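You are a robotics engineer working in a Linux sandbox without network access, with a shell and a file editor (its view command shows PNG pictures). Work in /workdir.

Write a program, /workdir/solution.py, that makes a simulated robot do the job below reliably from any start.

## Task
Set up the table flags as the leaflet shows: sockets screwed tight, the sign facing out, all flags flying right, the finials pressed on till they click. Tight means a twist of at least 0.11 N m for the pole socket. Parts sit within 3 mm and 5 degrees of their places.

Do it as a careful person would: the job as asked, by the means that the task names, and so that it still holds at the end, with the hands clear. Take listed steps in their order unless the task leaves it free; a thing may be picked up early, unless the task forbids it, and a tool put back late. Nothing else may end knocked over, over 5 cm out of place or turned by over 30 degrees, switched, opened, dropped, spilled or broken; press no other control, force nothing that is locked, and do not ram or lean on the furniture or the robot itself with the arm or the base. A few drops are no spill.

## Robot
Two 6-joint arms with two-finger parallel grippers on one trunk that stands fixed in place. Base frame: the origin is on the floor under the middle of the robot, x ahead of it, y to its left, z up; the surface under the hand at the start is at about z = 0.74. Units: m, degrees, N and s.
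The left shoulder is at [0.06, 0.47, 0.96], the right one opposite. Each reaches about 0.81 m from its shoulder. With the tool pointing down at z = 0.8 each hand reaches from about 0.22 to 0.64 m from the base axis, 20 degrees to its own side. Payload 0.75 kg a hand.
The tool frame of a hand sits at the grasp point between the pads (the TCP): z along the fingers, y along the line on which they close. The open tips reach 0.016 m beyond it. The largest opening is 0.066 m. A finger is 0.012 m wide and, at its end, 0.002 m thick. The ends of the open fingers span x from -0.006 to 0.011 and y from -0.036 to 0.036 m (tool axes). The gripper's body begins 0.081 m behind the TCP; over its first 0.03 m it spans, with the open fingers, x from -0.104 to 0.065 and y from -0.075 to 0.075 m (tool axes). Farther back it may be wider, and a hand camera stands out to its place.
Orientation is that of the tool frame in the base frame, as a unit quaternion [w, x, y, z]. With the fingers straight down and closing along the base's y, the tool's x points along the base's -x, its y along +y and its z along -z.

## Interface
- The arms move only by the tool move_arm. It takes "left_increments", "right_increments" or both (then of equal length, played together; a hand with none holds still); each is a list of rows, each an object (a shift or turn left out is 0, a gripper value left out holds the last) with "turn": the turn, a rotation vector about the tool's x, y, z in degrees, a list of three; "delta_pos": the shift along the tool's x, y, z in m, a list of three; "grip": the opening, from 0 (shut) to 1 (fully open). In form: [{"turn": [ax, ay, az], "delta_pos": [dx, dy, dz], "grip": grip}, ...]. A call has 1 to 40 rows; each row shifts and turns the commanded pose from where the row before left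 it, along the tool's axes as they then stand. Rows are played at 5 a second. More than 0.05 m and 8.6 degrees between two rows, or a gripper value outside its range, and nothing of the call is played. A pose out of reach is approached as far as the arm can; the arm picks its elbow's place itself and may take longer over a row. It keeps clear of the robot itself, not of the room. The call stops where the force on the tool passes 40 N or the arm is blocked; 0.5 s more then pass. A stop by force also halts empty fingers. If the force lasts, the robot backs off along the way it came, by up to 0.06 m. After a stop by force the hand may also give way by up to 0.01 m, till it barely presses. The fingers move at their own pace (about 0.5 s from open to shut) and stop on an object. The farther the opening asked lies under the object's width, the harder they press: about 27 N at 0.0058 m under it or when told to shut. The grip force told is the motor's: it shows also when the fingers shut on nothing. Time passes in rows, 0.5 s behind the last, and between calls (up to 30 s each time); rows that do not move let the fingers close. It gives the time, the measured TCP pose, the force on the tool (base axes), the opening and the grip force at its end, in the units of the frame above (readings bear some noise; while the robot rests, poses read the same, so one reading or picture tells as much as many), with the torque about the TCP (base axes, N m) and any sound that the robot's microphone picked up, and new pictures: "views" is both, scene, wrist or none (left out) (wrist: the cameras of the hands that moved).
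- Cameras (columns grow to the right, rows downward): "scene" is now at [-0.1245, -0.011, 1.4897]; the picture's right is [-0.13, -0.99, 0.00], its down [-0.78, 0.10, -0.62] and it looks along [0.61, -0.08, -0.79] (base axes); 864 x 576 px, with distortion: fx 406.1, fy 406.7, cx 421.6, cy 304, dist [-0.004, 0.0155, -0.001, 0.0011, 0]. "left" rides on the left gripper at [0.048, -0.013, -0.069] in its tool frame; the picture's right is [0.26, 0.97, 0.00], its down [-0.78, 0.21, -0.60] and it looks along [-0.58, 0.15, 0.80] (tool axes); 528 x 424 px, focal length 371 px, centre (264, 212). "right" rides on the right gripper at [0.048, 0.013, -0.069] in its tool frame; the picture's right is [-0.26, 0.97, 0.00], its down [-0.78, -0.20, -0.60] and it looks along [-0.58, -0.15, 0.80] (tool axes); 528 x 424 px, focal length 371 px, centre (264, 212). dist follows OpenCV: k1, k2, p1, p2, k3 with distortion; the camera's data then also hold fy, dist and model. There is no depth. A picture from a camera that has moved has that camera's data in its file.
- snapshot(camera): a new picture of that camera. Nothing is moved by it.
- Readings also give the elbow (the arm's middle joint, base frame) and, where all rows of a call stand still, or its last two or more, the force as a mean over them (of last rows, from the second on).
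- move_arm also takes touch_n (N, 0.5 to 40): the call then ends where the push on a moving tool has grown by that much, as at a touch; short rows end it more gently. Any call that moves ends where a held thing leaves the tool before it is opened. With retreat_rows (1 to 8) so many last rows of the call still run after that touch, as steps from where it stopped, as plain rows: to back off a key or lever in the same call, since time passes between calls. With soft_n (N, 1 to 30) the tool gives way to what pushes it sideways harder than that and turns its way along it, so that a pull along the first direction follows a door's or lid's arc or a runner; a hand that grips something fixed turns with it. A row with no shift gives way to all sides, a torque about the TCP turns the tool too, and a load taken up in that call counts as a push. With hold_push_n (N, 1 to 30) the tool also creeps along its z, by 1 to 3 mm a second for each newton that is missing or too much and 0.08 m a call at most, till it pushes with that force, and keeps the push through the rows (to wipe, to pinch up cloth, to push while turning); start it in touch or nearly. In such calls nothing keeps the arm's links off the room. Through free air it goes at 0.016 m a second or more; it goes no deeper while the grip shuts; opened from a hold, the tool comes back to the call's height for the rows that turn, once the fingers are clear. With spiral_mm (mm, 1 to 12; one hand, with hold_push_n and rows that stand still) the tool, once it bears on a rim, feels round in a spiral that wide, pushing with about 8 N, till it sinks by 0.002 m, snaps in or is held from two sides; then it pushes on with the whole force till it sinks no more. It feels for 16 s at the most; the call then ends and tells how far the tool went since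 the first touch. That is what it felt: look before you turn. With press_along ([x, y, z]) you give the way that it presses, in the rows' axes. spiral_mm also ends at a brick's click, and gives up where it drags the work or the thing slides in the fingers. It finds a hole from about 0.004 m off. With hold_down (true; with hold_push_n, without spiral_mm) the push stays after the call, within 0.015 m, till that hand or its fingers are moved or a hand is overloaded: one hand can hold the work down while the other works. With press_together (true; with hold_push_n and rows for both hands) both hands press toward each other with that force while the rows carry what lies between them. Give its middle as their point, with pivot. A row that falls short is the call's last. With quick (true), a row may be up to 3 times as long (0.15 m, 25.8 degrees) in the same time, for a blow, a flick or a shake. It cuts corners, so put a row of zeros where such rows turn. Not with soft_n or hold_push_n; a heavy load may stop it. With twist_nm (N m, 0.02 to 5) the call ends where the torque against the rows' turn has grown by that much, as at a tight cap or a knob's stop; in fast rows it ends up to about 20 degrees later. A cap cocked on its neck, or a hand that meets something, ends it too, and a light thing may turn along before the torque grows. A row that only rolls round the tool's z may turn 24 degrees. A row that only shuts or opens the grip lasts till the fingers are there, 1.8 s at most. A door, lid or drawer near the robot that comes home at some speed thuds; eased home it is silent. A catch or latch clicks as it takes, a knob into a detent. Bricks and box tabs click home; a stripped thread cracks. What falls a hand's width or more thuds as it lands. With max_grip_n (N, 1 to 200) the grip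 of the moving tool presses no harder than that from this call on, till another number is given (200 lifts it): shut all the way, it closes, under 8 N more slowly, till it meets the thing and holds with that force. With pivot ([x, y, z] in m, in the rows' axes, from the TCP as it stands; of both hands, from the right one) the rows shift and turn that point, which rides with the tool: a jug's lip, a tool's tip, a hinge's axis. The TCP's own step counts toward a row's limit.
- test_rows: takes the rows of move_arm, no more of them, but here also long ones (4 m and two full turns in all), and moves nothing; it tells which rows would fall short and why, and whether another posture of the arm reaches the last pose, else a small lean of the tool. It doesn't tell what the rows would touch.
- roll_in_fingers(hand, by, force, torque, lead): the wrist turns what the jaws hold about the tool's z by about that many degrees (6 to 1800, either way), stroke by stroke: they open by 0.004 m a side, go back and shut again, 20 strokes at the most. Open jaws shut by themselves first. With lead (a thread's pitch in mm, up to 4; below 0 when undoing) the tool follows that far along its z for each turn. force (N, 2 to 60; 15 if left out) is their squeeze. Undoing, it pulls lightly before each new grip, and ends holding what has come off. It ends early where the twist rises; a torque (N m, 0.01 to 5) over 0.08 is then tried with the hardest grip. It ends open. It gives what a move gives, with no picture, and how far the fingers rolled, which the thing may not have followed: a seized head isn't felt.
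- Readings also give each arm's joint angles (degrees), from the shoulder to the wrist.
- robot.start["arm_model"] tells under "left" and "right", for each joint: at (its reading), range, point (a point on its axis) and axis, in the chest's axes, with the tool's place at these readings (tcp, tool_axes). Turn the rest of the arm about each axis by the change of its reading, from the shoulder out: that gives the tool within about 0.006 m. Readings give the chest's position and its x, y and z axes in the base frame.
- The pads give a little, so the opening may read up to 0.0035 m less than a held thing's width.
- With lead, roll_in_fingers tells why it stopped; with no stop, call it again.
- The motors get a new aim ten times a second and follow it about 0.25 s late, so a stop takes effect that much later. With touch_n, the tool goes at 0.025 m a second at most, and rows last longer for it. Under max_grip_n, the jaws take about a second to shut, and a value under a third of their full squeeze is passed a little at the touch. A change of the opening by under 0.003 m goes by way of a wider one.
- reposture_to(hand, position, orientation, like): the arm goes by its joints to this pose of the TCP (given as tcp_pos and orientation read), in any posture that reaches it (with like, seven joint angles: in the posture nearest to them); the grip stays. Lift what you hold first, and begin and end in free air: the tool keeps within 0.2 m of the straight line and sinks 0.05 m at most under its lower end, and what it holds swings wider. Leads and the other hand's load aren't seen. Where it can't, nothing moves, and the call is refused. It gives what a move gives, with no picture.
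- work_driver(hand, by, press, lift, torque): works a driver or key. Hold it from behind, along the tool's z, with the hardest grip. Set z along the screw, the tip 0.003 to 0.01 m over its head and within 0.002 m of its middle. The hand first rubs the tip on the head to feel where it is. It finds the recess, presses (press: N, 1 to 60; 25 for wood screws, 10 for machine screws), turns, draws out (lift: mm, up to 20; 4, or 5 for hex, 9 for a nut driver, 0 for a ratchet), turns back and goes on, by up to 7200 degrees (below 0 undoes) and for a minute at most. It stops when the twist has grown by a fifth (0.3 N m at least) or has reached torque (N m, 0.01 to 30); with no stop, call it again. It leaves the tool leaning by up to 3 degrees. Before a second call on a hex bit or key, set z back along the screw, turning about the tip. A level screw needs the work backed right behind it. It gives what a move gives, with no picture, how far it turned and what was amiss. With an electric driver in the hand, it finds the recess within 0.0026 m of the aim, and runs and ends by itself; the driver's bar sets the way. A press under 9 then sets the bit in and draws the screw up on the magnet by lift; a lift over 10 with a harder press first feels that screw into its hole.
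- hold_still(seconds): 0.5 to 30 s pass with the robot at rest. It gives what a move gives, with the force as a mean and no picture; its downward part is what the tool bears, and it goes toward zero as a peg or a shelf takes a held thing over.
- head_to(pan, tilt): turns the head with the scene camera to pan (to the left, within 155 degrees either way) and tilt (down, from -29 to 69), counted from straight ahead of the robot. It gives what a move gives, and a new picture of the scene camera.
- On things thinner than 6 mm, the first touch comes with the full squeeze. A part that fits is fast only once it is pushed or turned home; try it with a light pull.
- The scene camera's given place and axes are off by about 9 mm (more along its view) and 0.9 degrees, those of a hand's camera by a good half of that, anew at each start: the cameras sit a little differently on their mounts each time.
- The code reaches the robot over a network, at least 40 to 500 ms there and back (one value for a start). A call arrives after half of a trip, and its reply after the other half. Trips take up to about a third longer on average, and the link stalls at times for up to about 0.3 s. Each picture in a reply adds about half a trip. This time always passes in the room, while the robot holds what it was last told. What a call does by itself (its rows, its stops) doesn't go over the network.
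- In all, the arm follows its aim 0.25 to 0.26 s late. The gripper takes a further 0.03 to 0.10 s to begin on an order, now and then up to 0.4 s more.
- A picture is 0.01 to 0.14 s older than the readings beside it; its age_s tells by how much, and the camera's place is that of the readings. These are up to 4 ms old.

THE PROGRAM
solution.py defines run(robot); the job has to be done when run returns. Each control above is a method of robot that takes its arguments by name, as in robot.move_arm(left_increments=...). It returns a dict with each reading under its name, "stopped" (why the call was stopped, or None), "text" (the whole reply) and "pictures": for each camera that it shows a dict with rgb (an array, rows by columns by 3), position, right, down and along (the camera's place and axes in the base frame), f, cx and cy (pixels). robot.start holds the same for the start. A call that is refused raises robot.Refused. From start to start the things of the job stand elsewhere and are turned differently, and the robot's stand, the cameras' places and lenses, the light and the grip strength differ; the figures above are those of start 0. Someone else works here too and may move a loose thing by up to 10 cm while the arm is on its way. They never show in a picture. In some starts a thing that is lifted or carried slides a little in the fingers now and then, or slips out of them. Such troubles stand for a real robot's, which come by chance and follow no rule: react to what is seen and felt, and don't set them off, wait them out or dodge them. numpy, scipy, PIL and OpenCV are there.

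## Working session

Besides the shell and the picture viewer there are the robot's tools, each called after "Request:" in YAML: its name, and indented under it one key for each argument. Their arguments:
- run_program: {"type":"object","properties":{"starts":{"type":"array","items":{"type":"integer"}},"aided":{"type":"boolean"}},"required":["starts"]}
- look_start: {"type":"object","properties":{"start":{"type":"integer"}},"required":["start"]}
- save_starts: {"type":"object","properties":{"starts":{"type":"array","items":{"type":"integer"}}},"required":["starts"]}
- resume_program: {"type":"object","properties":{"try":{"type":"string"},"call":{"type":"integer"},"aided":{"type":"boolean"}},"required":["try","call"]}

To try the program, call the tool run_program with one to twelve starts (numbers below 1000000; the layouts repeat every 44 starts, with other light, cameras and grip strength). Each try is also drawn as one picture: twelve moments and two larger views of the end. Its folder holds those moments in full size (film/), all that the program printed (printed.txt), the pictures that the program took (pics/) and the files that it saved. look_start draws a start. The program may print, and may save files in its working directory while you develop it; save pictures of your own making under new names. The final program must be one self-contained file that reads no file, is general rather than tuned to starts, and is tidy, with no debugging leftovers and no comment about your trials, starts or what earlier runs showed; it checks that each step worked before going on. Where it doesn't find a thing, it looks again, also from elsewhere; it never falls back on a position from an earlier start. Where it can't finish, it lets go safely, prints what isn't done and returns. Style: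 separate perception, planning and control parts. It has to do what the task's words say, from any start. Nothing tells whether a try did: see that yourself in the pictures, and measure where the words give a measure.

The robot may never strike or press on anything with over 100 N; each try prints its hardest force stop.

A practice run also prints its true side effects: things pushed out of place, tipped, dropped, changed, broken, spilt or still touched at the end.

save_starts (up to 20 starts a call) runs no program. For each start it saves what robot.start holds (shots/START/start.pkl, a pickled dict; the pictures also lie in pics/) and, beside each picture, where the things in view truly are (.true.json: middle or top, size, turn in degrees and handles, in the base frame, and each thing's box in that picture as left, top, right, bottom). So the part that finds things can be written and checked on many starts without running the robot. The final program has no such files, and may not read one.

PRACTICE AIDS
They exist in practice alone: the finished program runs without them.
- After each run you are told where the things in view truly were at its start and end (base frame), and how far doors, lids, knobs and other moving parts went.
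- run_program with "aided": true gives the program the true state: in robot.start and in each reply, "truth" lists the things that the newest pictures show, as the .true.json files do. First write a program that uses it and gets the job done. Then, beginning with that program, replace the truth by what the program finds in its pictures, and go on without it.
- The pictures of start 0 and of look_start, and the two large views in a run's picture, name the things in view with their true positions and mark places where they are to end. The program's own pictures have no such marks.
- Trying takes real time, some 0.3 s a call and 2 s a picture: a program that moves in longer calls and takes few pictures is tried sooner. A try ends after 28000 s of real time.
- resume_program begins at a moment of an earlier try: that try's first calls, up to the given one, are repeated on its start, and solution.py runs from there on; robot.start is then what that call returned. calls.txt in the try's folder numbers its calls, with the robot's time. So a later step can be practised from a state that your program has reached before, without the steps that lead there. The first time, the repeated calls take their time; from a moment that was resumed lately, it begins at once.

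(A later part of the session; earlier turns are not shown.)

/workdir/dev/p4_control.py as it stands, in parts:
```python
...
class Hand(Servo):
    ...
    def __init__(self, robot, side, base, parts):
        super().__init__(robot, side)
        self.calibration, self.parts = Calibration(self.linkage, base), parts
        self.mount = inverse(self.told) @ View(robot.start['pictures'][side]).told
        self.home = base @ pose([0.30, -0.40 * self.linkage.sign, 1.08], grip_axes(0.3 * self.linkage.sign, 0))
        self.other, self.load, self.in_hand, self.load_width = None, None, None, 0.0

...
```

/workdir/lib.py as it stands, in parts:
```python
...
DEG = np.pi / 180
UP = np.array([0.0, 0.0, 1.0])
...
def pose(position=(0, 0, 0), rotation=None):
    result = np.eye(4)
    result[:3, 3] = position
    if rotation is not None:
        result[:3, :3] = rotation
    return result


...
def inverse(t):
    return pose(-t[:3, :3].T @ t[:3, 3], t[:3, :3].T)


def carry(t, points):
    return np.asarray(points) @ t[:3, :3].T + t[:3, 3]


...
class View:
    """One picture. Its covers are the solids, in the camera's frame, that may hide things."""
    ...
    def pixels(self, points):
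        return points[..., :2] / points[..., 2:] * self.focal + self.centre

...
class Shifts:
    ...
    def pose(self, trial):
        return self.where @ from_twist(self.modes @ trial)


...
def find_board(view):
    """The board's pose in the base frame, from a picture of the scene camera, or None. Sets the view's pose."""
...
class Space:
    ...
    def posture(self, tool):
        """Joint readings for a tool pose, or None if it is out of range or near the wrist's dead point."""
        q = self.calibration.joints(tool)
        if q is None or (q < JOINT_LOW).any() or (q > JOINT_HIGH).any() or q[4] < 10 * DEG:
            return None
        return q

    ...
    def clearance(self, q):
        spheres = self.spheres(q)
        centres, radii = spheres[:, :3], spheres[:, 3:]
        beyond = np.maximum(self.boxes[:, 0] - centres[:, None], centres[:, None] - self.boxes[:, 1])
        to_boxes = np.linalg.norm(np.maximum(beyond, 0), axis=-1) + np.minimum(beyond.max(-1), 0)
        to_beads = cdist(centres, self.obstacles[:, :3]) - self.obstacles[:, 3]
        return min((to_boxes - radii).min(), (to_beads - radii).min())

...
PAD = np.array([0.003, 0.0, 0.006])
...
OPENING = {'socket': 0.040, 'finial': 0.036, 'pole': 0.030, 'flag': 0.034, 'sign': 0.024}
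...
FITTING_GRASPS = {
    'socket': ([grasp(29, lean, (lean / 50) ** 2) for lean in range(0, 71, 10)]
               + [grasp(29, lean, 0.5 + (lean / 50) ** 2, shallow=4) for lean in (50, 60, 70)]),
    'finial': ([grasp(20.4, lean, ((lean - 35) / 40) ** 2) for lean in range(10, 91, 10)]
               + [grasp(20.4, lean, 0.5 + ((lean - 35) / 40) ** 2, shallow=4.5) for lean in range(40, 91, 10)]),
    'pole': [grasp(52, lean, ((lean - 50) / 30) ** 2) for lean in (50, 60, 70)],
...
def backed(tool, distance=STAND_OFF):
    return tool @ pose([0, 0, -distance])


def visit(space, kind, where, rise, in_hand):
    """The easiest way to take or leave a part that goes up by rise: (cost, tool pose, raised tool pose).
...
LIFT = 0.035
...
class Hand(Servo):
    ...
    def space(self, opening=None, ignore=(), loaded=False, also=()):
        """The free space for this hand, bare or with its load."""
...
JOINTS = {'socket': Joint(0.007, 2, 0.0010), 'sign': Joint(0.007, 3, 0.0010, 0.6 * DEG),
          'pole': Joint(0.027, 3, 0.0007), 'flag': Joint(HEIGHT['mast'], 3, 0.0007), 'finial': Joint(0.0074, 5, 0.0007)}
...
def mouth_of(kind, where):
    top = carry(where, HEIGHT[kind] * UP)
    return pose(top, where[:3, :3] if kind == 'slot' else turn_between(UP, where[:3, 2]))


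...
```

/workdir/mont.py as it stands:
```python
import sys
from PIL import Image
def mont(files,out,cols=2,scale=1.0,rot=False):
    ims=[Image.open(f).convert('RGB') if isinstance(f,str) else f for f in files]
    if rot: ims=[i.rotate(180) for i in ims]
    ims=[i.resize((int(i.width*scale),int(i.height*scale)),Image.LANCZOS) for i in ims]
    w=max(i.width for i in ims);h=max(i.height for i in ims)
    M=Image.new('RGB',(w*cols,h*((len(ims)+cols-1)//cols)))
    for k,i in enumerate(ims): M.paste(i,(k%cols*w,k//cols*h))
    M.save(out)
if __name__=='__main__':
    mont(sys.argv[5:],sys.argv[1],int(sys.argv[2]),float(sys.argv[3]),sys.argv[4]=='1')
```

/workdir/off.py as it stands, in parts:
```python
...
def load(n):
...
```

View /workdir/runs/028_start16/film.png

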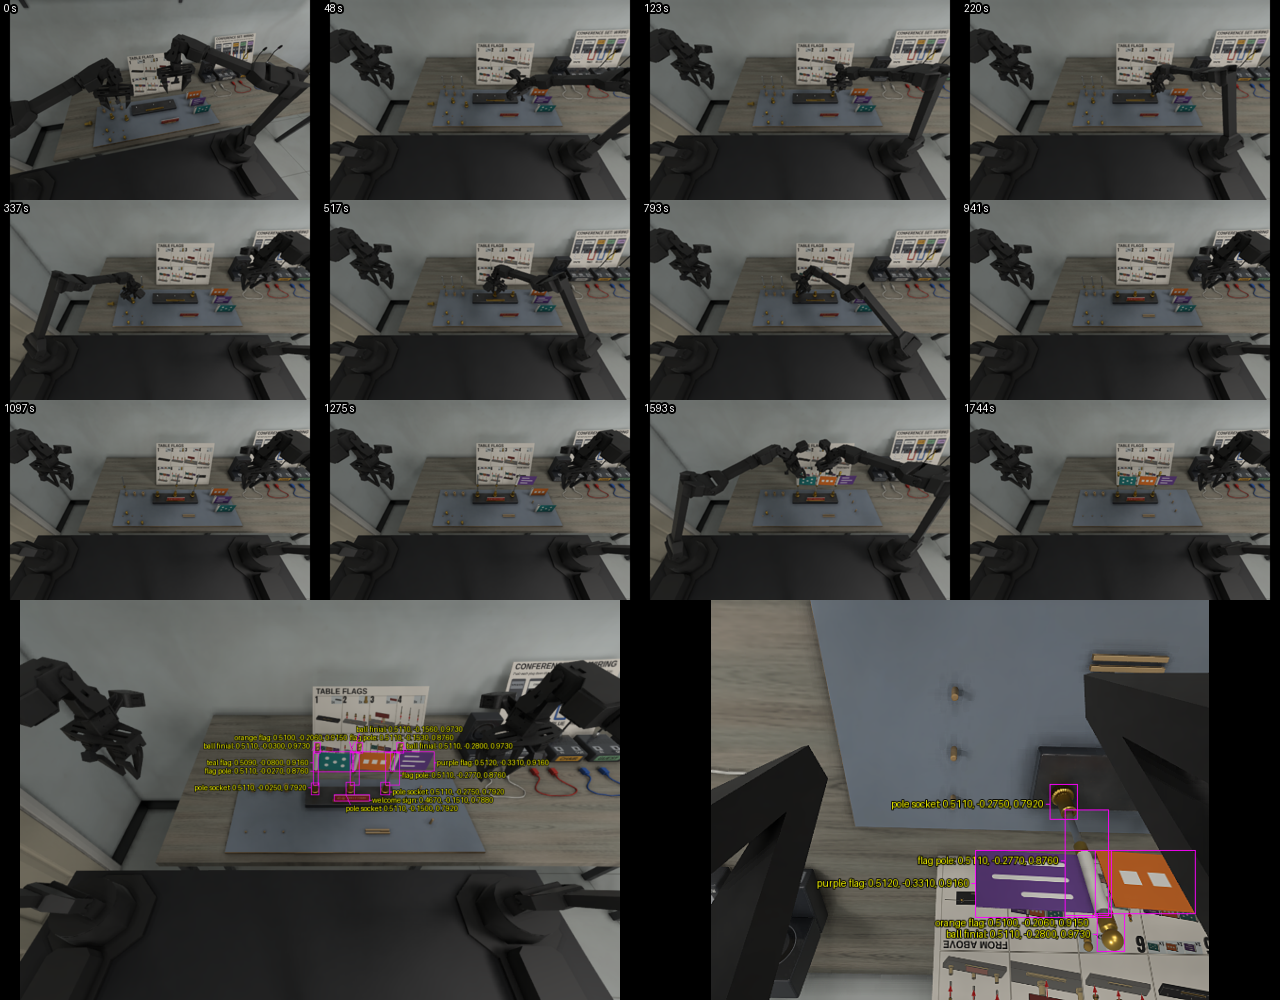

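```bash
cd /workdir; sed -n 321,362p runs/028_start5/dev.txt | cut -c1-220; sed -n 638,660p runs/028_start5/dev.txt | cut -c1-220
```

```text
STEP putting the middle pole in 579 1232.5
   [call 580 t=1234.2] left hand out of reach, approached as far as the arm can: row 1 (row 1: the arm would meet the other arm; short by 0.011 m and 0.0 degrees)
   [call 581 t=1235.5] left hand out of reach, approached as far as the arm can: row 1 (row 1: the arm would meet the other arm; short by 0.031 m and 1.0 degrees)
stock po0 po0 fl2 fl3 fl2 fi5 fi2 fiL371 plinth (array([58., -2.]), -90.0)
plan pole 2.5 left [-192.6  202.5  860. ]
   [call 585 t=1247.1] left hand out of reach, approached as far as the arm can: row 3 (row 3: joint 2 at its end (1 is at the shoulder); short by 0.021 m and 2.0 degrees)
   [call 586 t=1248.3] left hand out of reach, approached as far as the arm can: row 1 (row 1: joint 2 at its end (1 is at the shoulder); short by 0.04 m and 1.0 degrees)
l look 101 c587 sup 0.73/152 inn [ 0.1 -0.3  0.3] 0.4
    find pole 0.00/0 moved [0. 0. 0.] c [100. 292. 839.] tilt 0.0 T [100 292 839] -90 0
SETBACK the pole is not where it was
   [call 589 t=1252.4] left hand out of reach, approached as far as the arm can: row 1 (row 1: joint 2 at its end (1 is at the shoulder); short by 0.035 m and 3.0 degrees)
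   [call 590 t=1253.7] left hand out of reach, approached as far as the arm can: row 1 (row 1: joint 2 at its end (1 is at the shoulder); short by 0.039 m and 3.0 degrees)
STEP putting the middle pole in 590 1253.7
   [call 591 t=1255.0] left hand out of reach, approached as far as the arm can: row 1 (row 1: joint 2 at its end (1 is at the shoulder); short by 0.045 m and 4.0 degrees)
stock po0 po0 fl2 fl2 fl2 fi1 fiL438 plinth (array([58., -2.]), -90.0)
plan pole 2.5 left [-192.6  202.5  860. ]
   [call 594 t=1262.0] left hand out of reach, approached as far as the arm can: row 3 (row 3: joint 2 at its end (1 is at the shoulder); short by 0.037 m and 4.0 degrees)
   [call 595 t=1263.1] left hand out of reach, approached as far as the arm can: row 1 (row 1: joint 2 at its end (1 is at the shoulder); short by 0.039 m and 1.0 degrees)
l look 103 c596 sup 0.80/146 inn [ 0.3 -0.5 -0.1] 0.1
    find pole 0.00/0 moved [0. 0. 0.] c [100. 292. 839.] tilt 0.0 T [100 292 839] -90 0
SETBACK the pole is not where it was
   [call 598 t=1267.4] left hand out of reach, approached as far as the arm can: row 1 (row 1: joint 2 at its end (1 is at the shoulder); short by 0.024 m and 2.0 degrees)
   [call 599 t=1268.7] left hand out of reach, approached as far as the arm can: row 1 (row 1: joint 2 at its end (1 is at the shoulder); short by 0.032 m and 3.0 degrees)
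STEP putting the middle pole in 599 1268.7
   [call 600 t=1270.0] left hand out of reach, approached as far as the arm can: row 1 (row 1: joint 2 at its end (1 is at the shoulder); short by 0.047 m and 5.0 degrees)
   [call 601 t=1272.5] left hand out of reach, approached as far as the arm can: row 8 (row 8: joint 6 at its end (1 is at the shoulder); short by 0.006 m and 1.0 degrees)
stock po0 po0 fl2 fl2 fl2 fi3 fiL434 fiL408 plinth (array([58., -2.]), -90.0)
plan pole 2.5 left [-192.6  202.5  860. ]
   [call 603 t=1277.5] left hand out of reach, approached as far as the arm can: row 2 (row 2: the arm would meet the robot's body; short by 0.041 m and 5.0 degrees)
   [call 604 t=1278.8] stops so far: 1, the hardest at 56 N | stopped in row 2 (left hand): the force on the tool passed its limit at 56 N (the readings are from after the stop); the commanded pose is now the measured on
SETBACK the left hand was stopped on its way: stopped in row 2 (left hand): the force on the tool passed its limit at 56 N (the readings are from after the stop); the commanded pose is now the measured one
   [call 605 t=1280.2] stops so far: 1, the hardest at 56 N
   [call 606 t=1281.4] stops so far: 1, the hardest at 56 N
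   [call 607 t=1283.0] stops so far: 1, the hardest at 56 N
   [call 608 t=1292.1] stops so far: 1, the hardest at 56 N
   [call 609 t=1293.2] stops so far: 1, the hardest at 56 N
STEP putting the middle pole in 609 1293.2
plan pole 2.5 left [-192.6  202.5  860. ]
   [call 610 t=1298.4] stops so far: 1, the hardest at 56 N
   [call 611 t=1299.6] stops so far: 1, the hardest at 56 N
l look 105 c611 sup 0.00/0 inn [-0.5 -0.3  0.3] 0.1
    find pole 0.80/121 moved [-1.6  1.8 -0.2] c [ 98.4 293.7 838.8] tilt 0.1 T [100 292 839] -90 0
STEP putting the middle flag on 754 1569.7
   [call 755 t=1576.2] stops so far: 1, the hardest at 56 N
   [call 756 t=1579.6] stops so far: 1, the hardest at 56 N
   [call 757 t=1581.0] stops so far: 1, the hardest at 56 N
stock fl2 fl2 fi6 fi8 fi3 plinth []
plan flag 6.8 right False
   [call 758 t=1585.3] stops so far: 1, the hardest at 56 N
   [call 759 t=1587.7] stops so far: 1, the hardest at 56 N
   [call 760 t=1588.9] stops so far: 1, the hardest at 56 N
r look 148 c760 sup 0.00/0 inn [ 0.3 -0.3  0.9] 0.0
    find flag 0.94/125 moved [1.7 0.2 2.6] c [ 102.9 -318.5  786.7] tilt 0.5 T [ 100 -318  784] -90 0
   [call 761 t=1590.8] stops so far: 1, the hardest at 56 N
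   [call 762 t=1592.0] stops so far: 1, the hardest at 56 N
r look 149 c762 sup 0.00/0 inn [0.1 0.3 1.3] 0.2
    find flag 0.90/165 moved [-0.1 -0.1  0. ] c [ 102.9 -318.7  786.6] tilt 0.5 T [ 100 -318  784] -90 0
   [call 763 t=1593.7] stops so far: 1, the hardest at 56 N
   [call 764 t=1595.1] stops so far: 1, the hardest at 56 N
    opening 13.0 32.9
   [call 765 t=1597.2] stops so far: 1, the hardest at 56 N
   [call 766 t=1598.4] stops so far: 1, the hardest at 56 N
r look 150 c766 sup 0.99/40 inn [-0.1 -0.2 -0.5] 0.1 held 0.95/162 pad [ 1.2  2.5 57.8] c [ 104.9 -319.3  822. ] tilt 2.2 T [ 102 -317  819] -90 1
SETBACK the right hand cannot bring the flag to its place
STEP putting the middle flag on 766 1598.4
```

```bash
cd /workdir; sed -n 239,321p runs/028_start5/dev.txt | cut -c1-240 | grep -v "sink\|aim step"; grep -c "out of reach" runs/028_*/dev.txt; grep "out of reach" runs/028_*/dev.txt | grep -v start5 | cut -c1-260 | head -20
```

```text
STEP putting the right pole in 498 1080.0
stock po0 po0 po0 fl3 fl2 fl2 fi7 fi1 fiL370 plinth []
plan pole 2.5 left [-192.6  202.5  860. ]
l look 77 c503 sup 0.00/0 inn [-0.9 -0.2  0.4] 0.2
    find pole 0.97/122 moved [ 0.5  2.  -0.4] c [100.5 231.9 838.6] tilt 0.1 T [100 230 839] -90 0
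l look 78 c505 sup 0.00/0 inn [-0.5 -0.1  0. ] 0.1
    find pole 0.97/167 moved [-0.  -0.4  0.5] c [100.4 231.4 839. ] tilt 0.2 T [100 230 839] -90 0
    opening 6.3 33.0
l look 79 c509 sup 0.00/0 inn [-1.2 -0.4 -0.7] 0.1 held 0.98/109 pad [  0.3  -0.2 156.6] c [100.5 229.8 872.9] tilt 0.2 T [101 229 873] -90 0
l look 80 c511 sup 0.88/246 inn [ 1.  -0.7 -0.5] 0.1 held 0.95/106 pad [  0.2  -0.2 156.6] c [-194.3  203.1  949.4] tilt 0.5 T [-193  202  953] -120 0
r look 81 c513 sup 0.00/0 inn [-0.1 -0.7  0.7] 0.2
    find pole 0.86/272 moved [-0.3 -1.9  2.1] c [-196.2  201.   951.5] tilt 1.0 T [-194  202  952] -120 0
r look 82 c515 sup 0.00/0 inn [-0.1 -0.3  0.3] 0.1
    find pole 0.85/291 moved [-0.3 -0.  -0.1] c [-196.4  201.   951.4] tilt 1.0 T [-194  202  952] -120 0
    opening 6.3 32.7
r look 83 c520 sup 0.00/0 inn [-0.3  0.1  0.2] 0.1 held 0.93/94 pad [ 0.6 -0.6 50.6] c [-196.5  201.5  951.5] tilt 1.5 T [-194  203  953] -121 0
r look 84 c524 sup 0.00/0 inn [-0.3  0.5 -0. ] 0.0 held 0.90/94 pad [ 0.7 -0.6 50.6] c [  72.4 -126.3  915.7] tilt 1.9 T [  74 -129  916] 77 3
r look 85 c526 sup 0.00/0 inn [-0.3  0.6  0.6] 0.1 held 0.84/95 pad [ 0.8 -0.8 49.9] c [  73.2 -126.6  916.2] tilt 1.6 T [  75 -130  916] 77 2
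    find socket 0.00/0 moved [0. 0. 0.] c [  74. -125.  792.] tilt 0.0 T [  71 -127  792] -41 0
l look 86 c527 sup 0.87/298 inn [-0.3 -1.3  0.7] 0.4
    find socket 0.91/58 moved [-0.2  0.  -0.1] c [  73.8 -125.   791.9] tilt 0.1 T [  71 -127  792] -41 0
    find pole 0.58/81 moved [0.5 0.8 1.1] c [  72.5 -125.   916.7] tilt 1.7 T [  75 -130  916] 77 2
r look 87 c534 sup 0.00/0 inn [-0.1  0.1 -0.2] 0.0 held 0.94/94 pad [ 0.9 -0.9 49.5] c [  74.5 -127.5  909.3] tilt 0.9 T [  76 -130  909] 77 1
    find socket 0.00/0 moved [0. 0. 0.] c [  74. -125.  792.] tilt 0.0 T [  71 -127  792] -41 0
l look 88 c535 sup 0.86/297 inn [0.5 0.2 0.6] 0.0
    find socket 0.90/58 moved [-0.1  0.3 -0.1] c [  73.8 -124.8  791.9] tilt 0.2 T [  71 -127  792] -41 0
    find pole 0.60/82 moved [ 0.7 -0.2  0.5] c [  74.4 -126.4  909.6] tilt 1.1 T [  76 -130  909] 77 1
r look 89 c538 sup 0.69/5 inn [-0.2  0.1 -0.1] 0.0 held 0.95/95 pad [ 0.9 -0.9 49.2] c [  74.6 -126.5  906.9] tilt 0.9 T [  76 -129  907] 76 1
    find socket 0.84/4 moved [-0.9  0.3 -0.4] c [  73.2 -124.7  791.6] tilt 0.1 T [  71 -127  792] -41 0
l look 90 c539 sup 0.87/298 inn [ 0.4 -0.2  0.3] 0.0
    find socket 0.93/58 moved [-0.1  0.  -0.1] c [  73.8 -125.1  791.9] tilt 0.2 T [  71 -127  792] -41 0
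    find pole 0.58/83 moved [ 0.5 -0.2  0.3] c [  75.2 -124.9  907. ] tilt 0.7 T [  76 -129  907] 76 1
    depth -1.0
r look 91 c547 sup 0.97/9 inn [-0.5  0.  -0.8] 0.1 held 0.92/93 pad [ 0.9 -1.  49.2] c [  73.7 -128.2  905.5] tilt 2.2 T [  75 -131  905] 75 1
    find socket 0.97/9 moved [-2.6  0.6 -0.9] c [  71.5 -124.5  791.1] tilt 0.2 T [  71 -127  792] -41 0
l look 92 c548 sup 0.86/295 inn [0.9 0.3 0.7] 0.1
    find socket 0.92/58 moved [-0.3  0.3 -0.3] c [  73.6 -124.7  791.7] tilt 0.2 T [  71 -127  792] -41 0
    find pole 0.59/82 moved [ 0.3  0.2 -0.9] c [  73.8 -126.5  903.5] tilt 1.6 T [  75 -130  906] 75 1
r look 93 c552 sup 0.78/3 inn [-0.2  0.  -0.1] 0.0 held 0.96/94 pad [ 0.9 -0.9 49.2] c [  73.8 -127.2  906.9] tilt 1.0 T [  75 -129  907] 75 0
    find socket 0.78/3 moved [-0.2  0.4 -0.3] c [  73.9 -124.6  791.7] tilt 0.1 T [  71 -127  792] -41 0
l look 94 c553 sup 0.87/296 inn [ 0.2 -0.1  0.4] 0.0
    find socket 0.92/58 moved [-0.3 -0.1 -0.2] c [  73.6 -125.2  791.8] tilt 0.2 T [  71 -127  792] -41 0
    find pole 0.57/82 moved [ 0.   0.3 -1. ] c [  73.4 -125.9  903.9] tilt 0.7 T [  75 -129  907] 75 0
    depth 2.0
r look 95 c560 sup 0.83/3 inn [-0.2 -0.1 -0.4] 0.1 held 0.89/95 pad [ 1.  -1.  49.2] c [  73.3 -127.2  907.8] tilt 1.7 T [  75 -129  908] 74 1
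    find socket 0.86/3 moved [-0.8  0.5 -0.4] c [  73.2 -124.6  791.6] tilt 0.1 T [  71 -127  792] -41 0
l look 96 c561 sup 0.86/295 inn [0.5 0.3 0.5] 0.1
    find socket 0.88/58 moved [-0.2  0.1 -0.2] c [  73.8 -124.9  791.8] tilt 0.2 T [  71 -127  792] -41 0
    find pole 0.57/80 moved [ 0.4 -0.4 -1. ] c [  74.7 -126.5  903.6] tilt 1.6 T [  75 -129  908] 74 1
r look 97 c566 sup 0.00/0 inn [-0.6  0.5 -0.6] 0.2 held 0.92/94 pad [ 1.  -1.1 49.2] c [  72.7 -125.4  910.4] tilt 0.8 T [  74 -127  910] 74 0
    find socket 0.00/0 moved [0. 0. 0.] c [  74. -125.  792.] tilt 0.0 T [  71 -127  792] -41 0
l look 98 c567 sup 0.87/296 inn [0.2 0.  0. ] 0.0
    find socket 0.91/58 moved [-0.1  0.  -0.1] c [  73.8 -125.   791.9] tilt 0.2 T [  71 -127  792] -41 0
    find pole 0.57/81 moved [ 0.4  0.1 -1.6] c [  74.  -124.7  904. ] tilt 0.5 T [  74 -127  910] 74 0
    depth 32.5
r look 99 c579 sup 0.83/91 inn [-2.3  2.1  0.9] 1.0
    find pole 0.86/291 moved [ 0.3  0.  -1.5] c [  73.5 -124.9  875.5] tilt 0.5 T [  72 -127  876] 74 0
  seated pole [ 0.3  0.  -0.5] [-0.  -0.5 -0. ]
STEP putting the middle pole in 579 1232.5
runs/028_start11/dev.txt:0
runs/028_start14/dev.txt:0
runs/028_start16/dev.txt:0
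runs/028_start29/dev.txt:0
runs/028_start43/dev.txt:0
runs/028_start5/dev.txt:14
runs/028_start6/dev.txt:0
runs/028_start8/dev.txt:0
```

```bash
cd /workdir; cat off.py rec.py sub.py; sed -n 578,583p runs/028_start5/calls.txt | cut -c1-400; ls runs/028_start5/*.pkl runs/028_start43/*.pkl; grep -n "^plan" runs/028_*/dev.txt | awk -F'[:/ ]' '{s[$2]=s[$2] " " substr($6,1,3) $7 substr($8,1,1) ($9=="False"?"":"*")} END{for(k in s)print k, s[k]}'
```

```text
from lib import *
import pickle, json
np.set_printoptions(precision=3, suppress=True, linewidth=200)
NAMES = {'pole socket': 'socket', 'ball finial': 'finial', 'flag pole': 'pole', 'welcome sign': 'sign', 'teal flag': 'flag', 'orange flag': 'flag', 'purple flag': 'flag'}
class FR: pass
def load(n):
    r = FR(); r.start = pickle.load(open(f'/workdir/shots/{n}/start.pkl','rb'))
    T = json.load(open(f'/workdir/shots/{n}/pics/000_scene.true.json'))['things']
    B = np.array([t for t in T if t['name'] == 'flag board'][0]['centre']) * [1, 1, 0]
    parts = []
    for t in T:
        k = NAMES.get(t['name'])
        if k:
            p = np.array(t['centre']) - B; p[2] = t['foot_top_z'][0]
            if k == 'flag': p[1] = -0.265
            parts.append(Part(k, pose(p), t['name'].split()[0]))
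    L, R = (Hand(r, s, pose(-B), parts) for s in ('left', 'right'))
    L.other, R.other = R, L
    return r, B, parts, L, R, T
def heading(h, p):
    d = p - carry(h.calibration.base, h.linkage.shoulder); return np.arctan2(d[1], d[0])
from off import *
import glob
from PIL import Image
def records(run):
    f=open(f'/workdir/runs/{run}/fits.pkl','rb')
    while True:
        try: yield pickle.load(f)
        except EOFError: return
def sight_of(run,r):
    calls=[int(l.split()[0]) for l in open(f'/workdir/runs/{run}/times.txt') if l.split()[4]!='0']
    pics=sorted(glob.glob(f'/workdir/runs/{run}/pics/*.png'),key=lambda p:int(p.split('/')[-1].split('_')[0]))
    g=[pics[calls.index(r['call'])-len(calls)]]
    v=View(dict(rgb=np.array(Image.open(g[0]).convert('RGB')),f=r['focal'][0],fy=r['focal'][1],cx=r['centre'][0]+.5,cy=r['centre'][1]+.5,right=[1,0,0],down=[0,1,0],along=[0,0,1],position=[0,0,0]))
    v.covers=[Solid(*c) for c in r['covers']]; v.pose=inverse(r['to_camera'])
    return Sight(v,[[Solid(*s) for s in g] for g in r['groups']],r['to_camera'])
def truth(r,name):
    t=[t for t in r['truth'] if t['name']==name]
    return t and ((np.array(t[0]['centre'])-r['B'])*1000,t[0]['tilt'],t[0]['yaw'])
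def sub(f,a,b,n=1):
    f='/workdir/dev/'+f; s=open(f).read(); assert a in s,(f,a); open(f,'w').write(s.replace(a,b,n))
def cut(f,a,b,new):
    f='/workdir/dev/'+f; s=open(f).read(); i=s.index(a); j=s.index(b,i) if b else len(s); open(f,'w').write(s[:i]+new+s[j:])
578 1231.3 s move_arm
579 1232.5 s move_arm
580 1234.2 s move_arm
581 1235.5 s move_arm
582 1237.9 s move_arm
583 1241.9 s move_arm
runs/028_start43/ck_10_747.pkl
runs/028_start43/ck_11_794.pkl
runs/028_start43/ck_12_831.pkl
runs/028_start43/ck_13_906.pkl
runs/028_start43/ck_14_960.pkl
runs/028_start43/ck_15_1017.pkl
runs/028_start43/ck_1_30.pkl
runs/028_start43/ck_2_90.pkl
runs/028_start43/ck_3_173.pkl
runs/028_start43/ck_4_230.pkl
runs/028_start43/ck_5_334.pkl
runs/028_start43/ck_6_370.pkl
runs/028_start43/ck_7_502.pkl
runs/028_start43/ck_8_544.pkl
runs/028_start43/ck_9_699.pkl
runs/028_start43/fits.pkl
runs/028_start5/ck_10_663.pkl
runs/028_start5/ck_11_702.pkl
runs/028_start5/ck_12_754.pkl
runs/028_start5/ck_1_30.pkl
runs/028_start5/ck_2_63.pkl
runs/028_start5/ck_3_152.pkl
runs/028_start5/ck_4_205.pkl
runs/028_start5/ck_5_303.pkl
runs/028_start5/ck_6_336.pkl
runs/028_start5/ck_7_452.pkl
runs/028_start5/ck_8_498.pkl
runs/028_start5/ck_9_579.pkl
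runs/028_start5/fits.pkl
028_start11  soc2.2r soc2.5l* soc0.0r soc0.7l sig0.8r pol0.7r pol2.5l* pol0.4l fla0.8r fla3.4r fla3.0r fin0.1r fin0.2r fin0.0r fin0.0r fin0.5l
028_start5  soc0.4r soc2.2l* soc0.2r soc1.0l sig0.9r pol2.5l* pol2.5l* pol2.5l* pol2.5l* pol2.5l* pol0.3l fla1.2r fla6.8r
028_start14  soc2.7l* soc0.2r soc0.2r soc0.9l soc0.2l sig1.9r sig0.0r sig0.0r pol2.5l* pol0.3l pol0.4l fla1.9r fla3.0r* fla3.0r* fin2.4l* fin0.1r fin1.3l fin0.5l
028_start6  soc2.1l* soc0.1r soc1.6l soc0.4l soc0.0l sig1.3r pol2.5l* pol0.6l pol0.4l fla1.2r fla5.0r* fla3.0r* fin1.7r fin2.5l* fin0.1r fin0.5l
028_start43  soc2.5l* soc0.0r soc2.2l* soc0.2r soc0.7l sig1.0r pol2.5l* pol0.0r pol1.4l pol0.4l fla1.1r fla7.0r* fla3.2r* fin2.4l* fin0.1r
028_start16  soc0.3r soc2.1l* soc0.0r soc3.1l sig0.8r pol0.6r pol2.6l* pol0.4l fla0.8r fla3.0r fla2.5r fin0.1r fin0.1r fin0.8l
028_start8  soc2.2l* soc0.2r soc2.8l* soc0.7r soc0.5l sig2.2r pol2.5l* pol1.2l pol0.4l fla2.5r fla6.2r* fla3.5r* fin2.1r fin2.8l* fin0.4r fin3.1l
028_start29  soc3.2l* soc0.2r soc1.0l soc1.0l soc0.2l sig1.8l pol2.5l* pol0.4l pol0.4l fla2.2r fla2.8r* fla3.0r* fin2.4l* fin0.1r fin1.2l fin1.8l
```

```bash
cd /workdir; cat >> off.py <<'E'
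import lib as _lib
def ck(path):
    class U(pickle.Unpickler):
        def persistent_load(self, n): return None if n in ('ROBOT','REPLY') else getattr(_lib, n)
    calls, B, k, job = U(open('/workdir/runs/' + path, 'rb')).load()
    return job, B
E
cat > t.py <<'E'
from off import *
job,B=ck('028_start5/ck_12_754.pkl'); L,R=job.hands
pole=job.fitted['pole',1]; j=JOINTS['flag']; seat=mouth_of('pole',pole.pose)@pose(-j.depth*UP)
part=[p for p in job.parts if p.colour=='orange'][0]
for h in (L,R):
    sp=h.space(OPENING['flag'],ignore=[part,h.other])
    for g in FITTING_GRASPS['flag']:
        c,t,r=visit(sp,'flag',seat,j.rise,g.in_hand)
        c2=visit(sp,'flag',part.pose,LIFT,g.in_hand)[0]
        if np.isfinite(c):
            print(h.side,(carry(inverse(g.in_hand),PAD)*1000).round(),'hd %.0f lean %.0f'%(np.degrees(np.arctan2(t[1,2],t[0,2])),np.degrees(np.arccos(-t[2,2]))),'%.1f pick %.1f own %.1f'%(c,c2,g.cost),[(sp.posture(x)/DEG).round() for x in (t,r)],[round(sp.clearance(sp.posture(x))*1000,1) for x in (t,backed(t),r)])
job,B=ck('028_start43/ck_15_1017.pkl'); L,R=job.hands
for p in job.parts:
    if not p.fitted: print(p.kind,p.foot,p.axis)
E
python3 t.py; tail -22 runs/028_start43/dev.txt | cut -c1-200
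```

```text
right [ 0. -0. 60.] hd 80 lean 20 3.7 pick 2.2 own 0.9 [array([ 28.,  47.,  40.,  12.,  83., -55.]), array([33., 47., 21., -2., 94., -5.])] [np.float64(10.6), np.float64(19.1), np.float64(62.9)]
right [ 0.  0. 60.] hd 80 lean 30 0.6 pick inf own 0.9 [array([ 26.,  41.,  54.,  22.,  71., -63.]), array([ 30.,  33.,  50.,   7.,  72., -24.])] [np.float64(10.5), np.float64(21.3), np.float64(62.7)]
right [-0.  0. 60.] hd 90 lean 30 1.0 pick inf own 0.5 [array([ 25.,  45.,  46.,  24.,  80., -71.]), array([ 28.,  35.,  45.,  13.,  76., -35.])] [np.float64(10.5), np.float64(21.3), np.float64(62.7)]
finial [-0.02   0.501  0.74 ] [0. 0. 1.]
finial [-0.159  0.321  0.748] [-1.  0.  0.]
      sink 0.0 [-0.4  0.3 -4.8] [6.4 3.4 1.3]
      sink 0.0 [ 0.9  0.5 -6.2] [ 0.2 -0.1  3.5]
   [call 1013 t=1762.0] heard: snap
      sink 0.0 [ 0.8  1.  -7.5] [4.2 0.4 2.1]
    depth 7.5
r look 216 c1017 sup 0.00/0 inn [0.3 0.1 0. ] 0.1
    find finial 0.89/80 moved [-2.3  0.2  0.7] c [  71.6 -131.3  974.5] tilt 2.1 T [  74 -130  973] 67 2
  seated finial [-2.3  0.3  1.7] [ 0.1 -0.5 -0.1]
STEP pressing the middle finial on 1017 1766.5
stock fi2 fi1 plinth []
l look 218 c1022 sup 0.67/58 inn [0.4 0.3 0.1] 0.1
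    identify finial 0.90/70 c [-170.1  321.5  750.1] tilt 105.6 T [-173  320  751] -39 114
SETBACK neither hand can bring the finial to its place
STEP pressing the middle finial on 1025 1787.6
SETBACK neither hand can bring the finial to its place
STEP pressing the middle finial on 1025 1787.6
SETBACK neither hand can bring the finial to its place
STEP pressing the middle finial on 1025 1787.6
SETBACK neither hand can bring the finial to its place
STEP pressing the middle finial on 1025 1787.6
SETBACK neither hand can bring the finial to its place
END 1025 1787.6
```

```bash
cd /workdir; cat > t.py <<'E'
from off import *
from collections import Counter
c={}
for n in range(44):
    T = json.load(open(f'/workdir/shots/{n}/pics/000_scene.true.json'))['things']
    B = np.array([t for t in T if t['name'] == 'flag board'][0]['centre'])
    c.setdefault((round(B[0],3),round(B[1],3)),[]).append(n)
for k in sorted(c): print(k,c[k])
E
python3 t.py; ls runs/028_start5/dbg | sed -n '146,152p'; ls runs/028_start5/dbg | grep scene | head -3; python3 mont.py v/a.png 2 0.6 0 runs/028_start5/dbg/148_*.jpg runs/028_start5/dbg/150_*.jpg runs/028_start43/dbg/218_*.jpg runs/028_start43/dbg/217_*.jpg
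```

```text
(np.float64(0.338), np.float64(0.0)) [10]
(np.float64(0.388), np.float64(-0.15)) [21]
(np.float64(0.388), np.float64(-0.1)) [9, 25, 35, 36]
(np.float64(0.388), np.float64(-0.05)) [15]
(np.float64(0.388), np.float64(0.0)) [7, 18]
(np.float64(0.388), np.float64(0.05)) [2, 23]
(np.float64(0.438), np.float64(-0.15)) [0, 11, 13, 16, 17]
(np.float64(0.438), np.float64(-0.1)) [19, 31, 32]
(np.float64(0.438), np.float64(-0.05)) [12, 22, 28, 30, 37, 41]
(np.float64(0.438), np.float64(0.0)) [1, 4, 20, 34]
(np.float64(0.438), np.float64(0.05)) [3, 26, 38]
(np.float64(0.488), np.float64(-0.15)) [5]
(np.float64(0.488), np.float64(-0.1)) [43]
(np.float64(0.488), np.float64(-0.05)) [6, 24]
(np.float64(0.488), np.float64(0.0)) [14, 27, 29, 33, 39, 40]
(np.float64(0.538), np.float64(-0.05)) [8, 42]
146_.jpg
147_scene.jpg
148_.jpg
149_.jpg
150_flag.jpg
151_flag.jpg
001_scene.jpg
008_scene.jpg
024_scene.jpg
```

View /workdir/v/a.png

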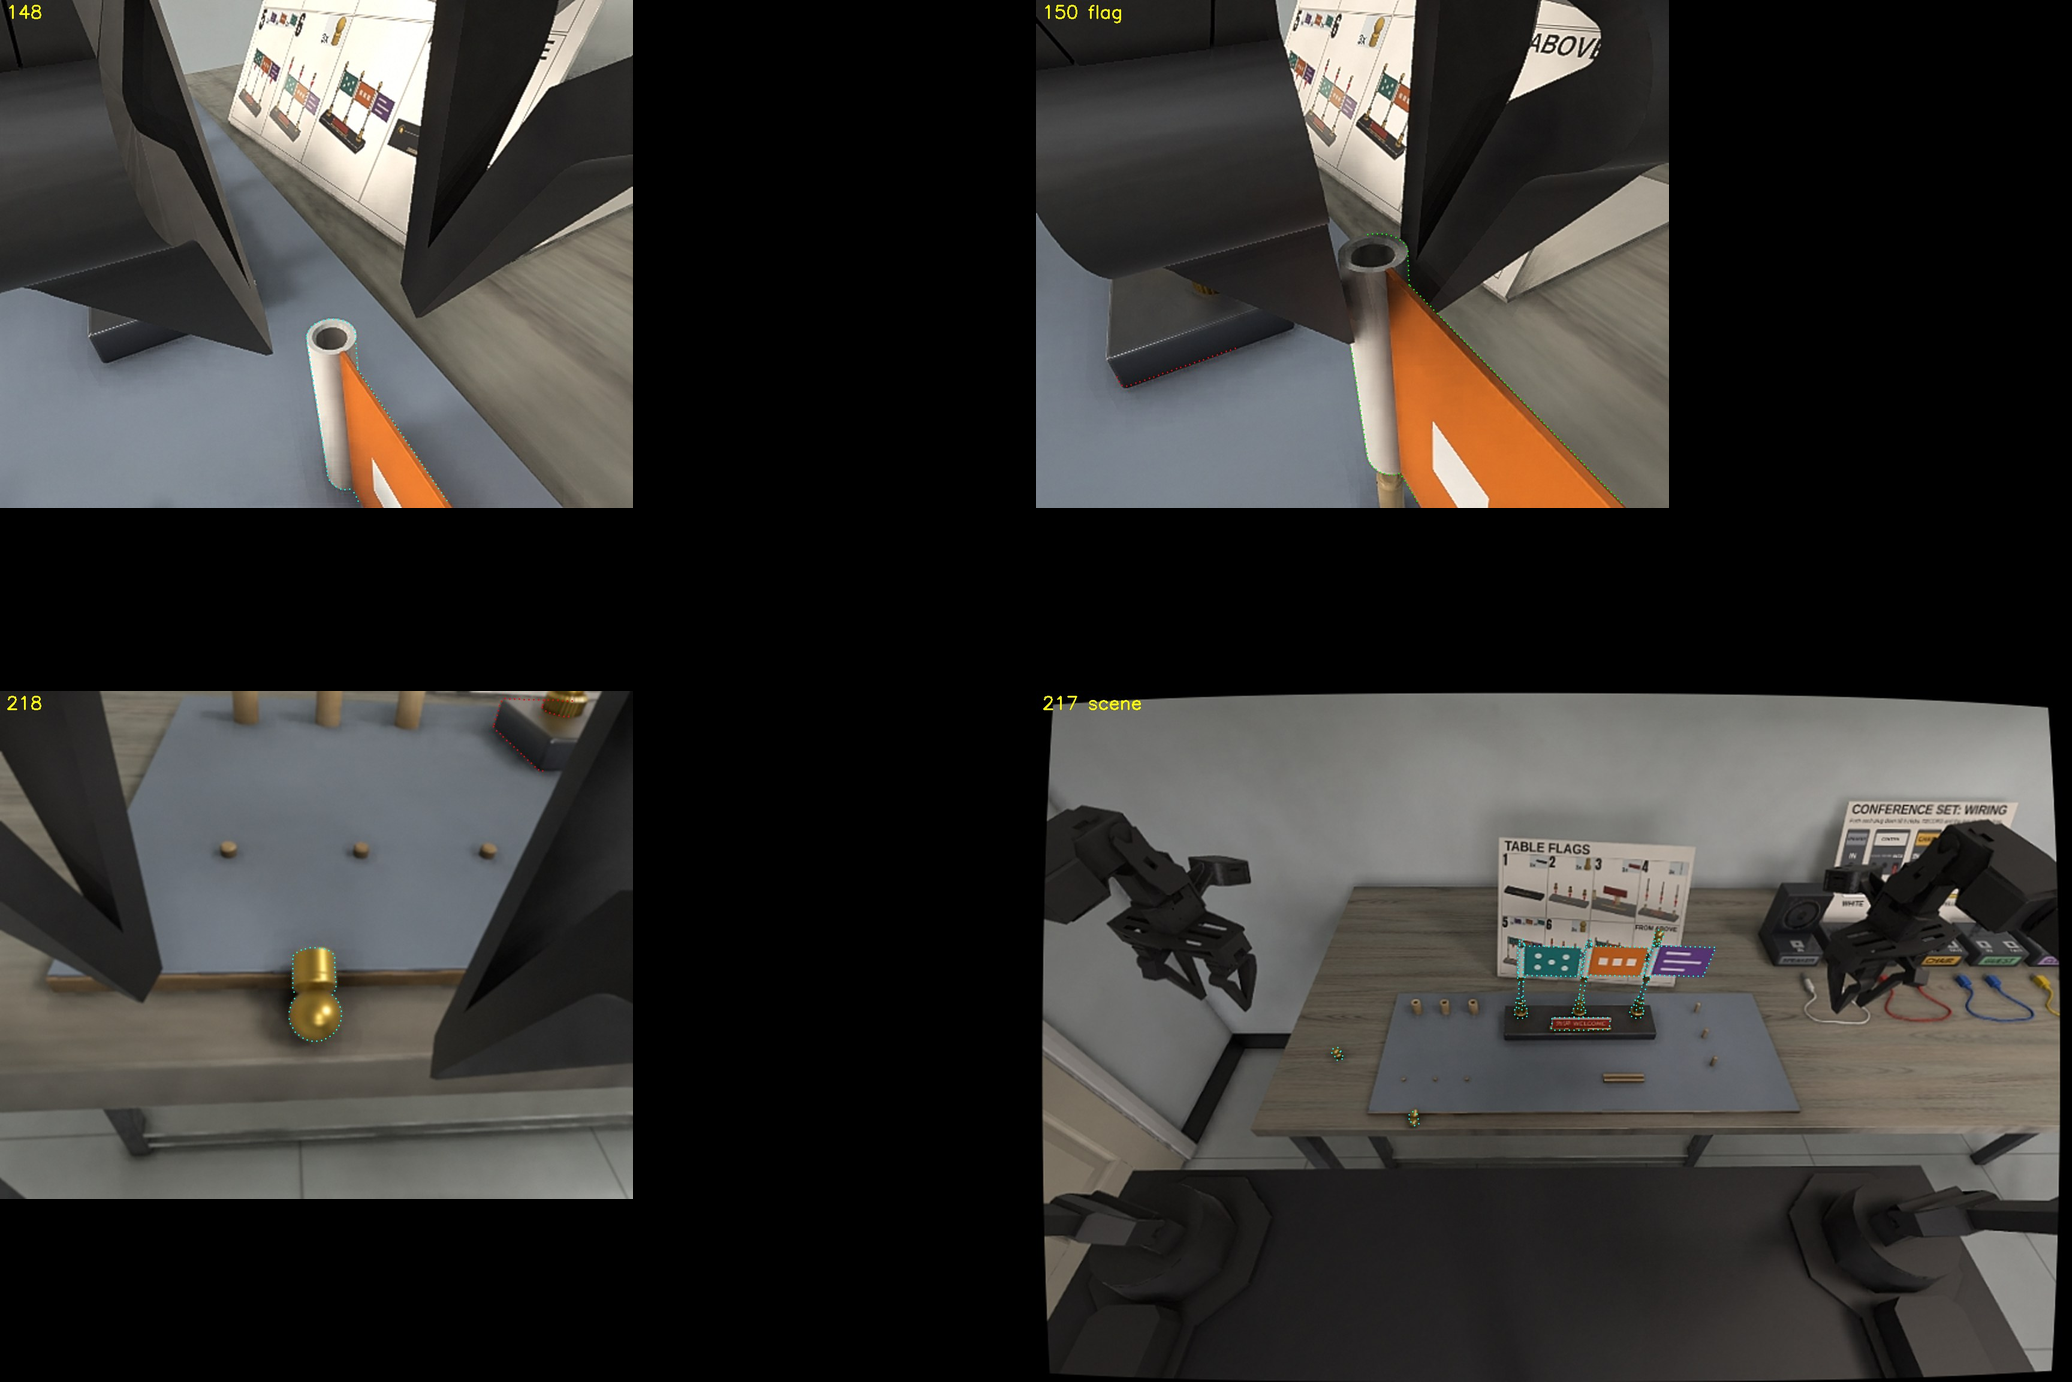

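```bash
cd /workdir; cat > t.py <<'E'
from off import *
tiles=[]
for n in range(44):
    r,B,parts,L,R,T=load(n)
    v=View(r.start['pictures']['scene']); b=find_board(v)
    if b is None: print(n,'none'); continue
    xs=np.arange(0.36,0.10,-0.0025); ys=np.arange(0.45,-0.55,-0.0025)
    P=np.stack(np.broadcast_arrays(xs[:,None],ys[None],0.74),-1)
    u=v.pixels(carry(inverse(v.pose),P)).astype(np.float32)
    im=cv2.remap(v.rgb,u[...,0],u[...,1],cv2.INTER_LINEAR).copy()
    for x in (0.17,0.2,0.25): im[int((0.36-x)/.0025),::4]=(255,0,0)
    for y in (0.33,0,-0.33): im[::4,int((0.45-y)/.0025)]=(255,0,0)
    cv2.putText(im,str(n),(3,14),0,.5,(255,255,0),1); tiles.append(im)
while len(tiles)%4: tiles.append(tiles[0]*0)
cv2.imwrite('v/a.png',np.vstack([np.hstack(tiles[k:k+4]) for k in range(0,len(tiles),4)])[...,::-1])
E
python3 t.py
```

```text
(no output)
```

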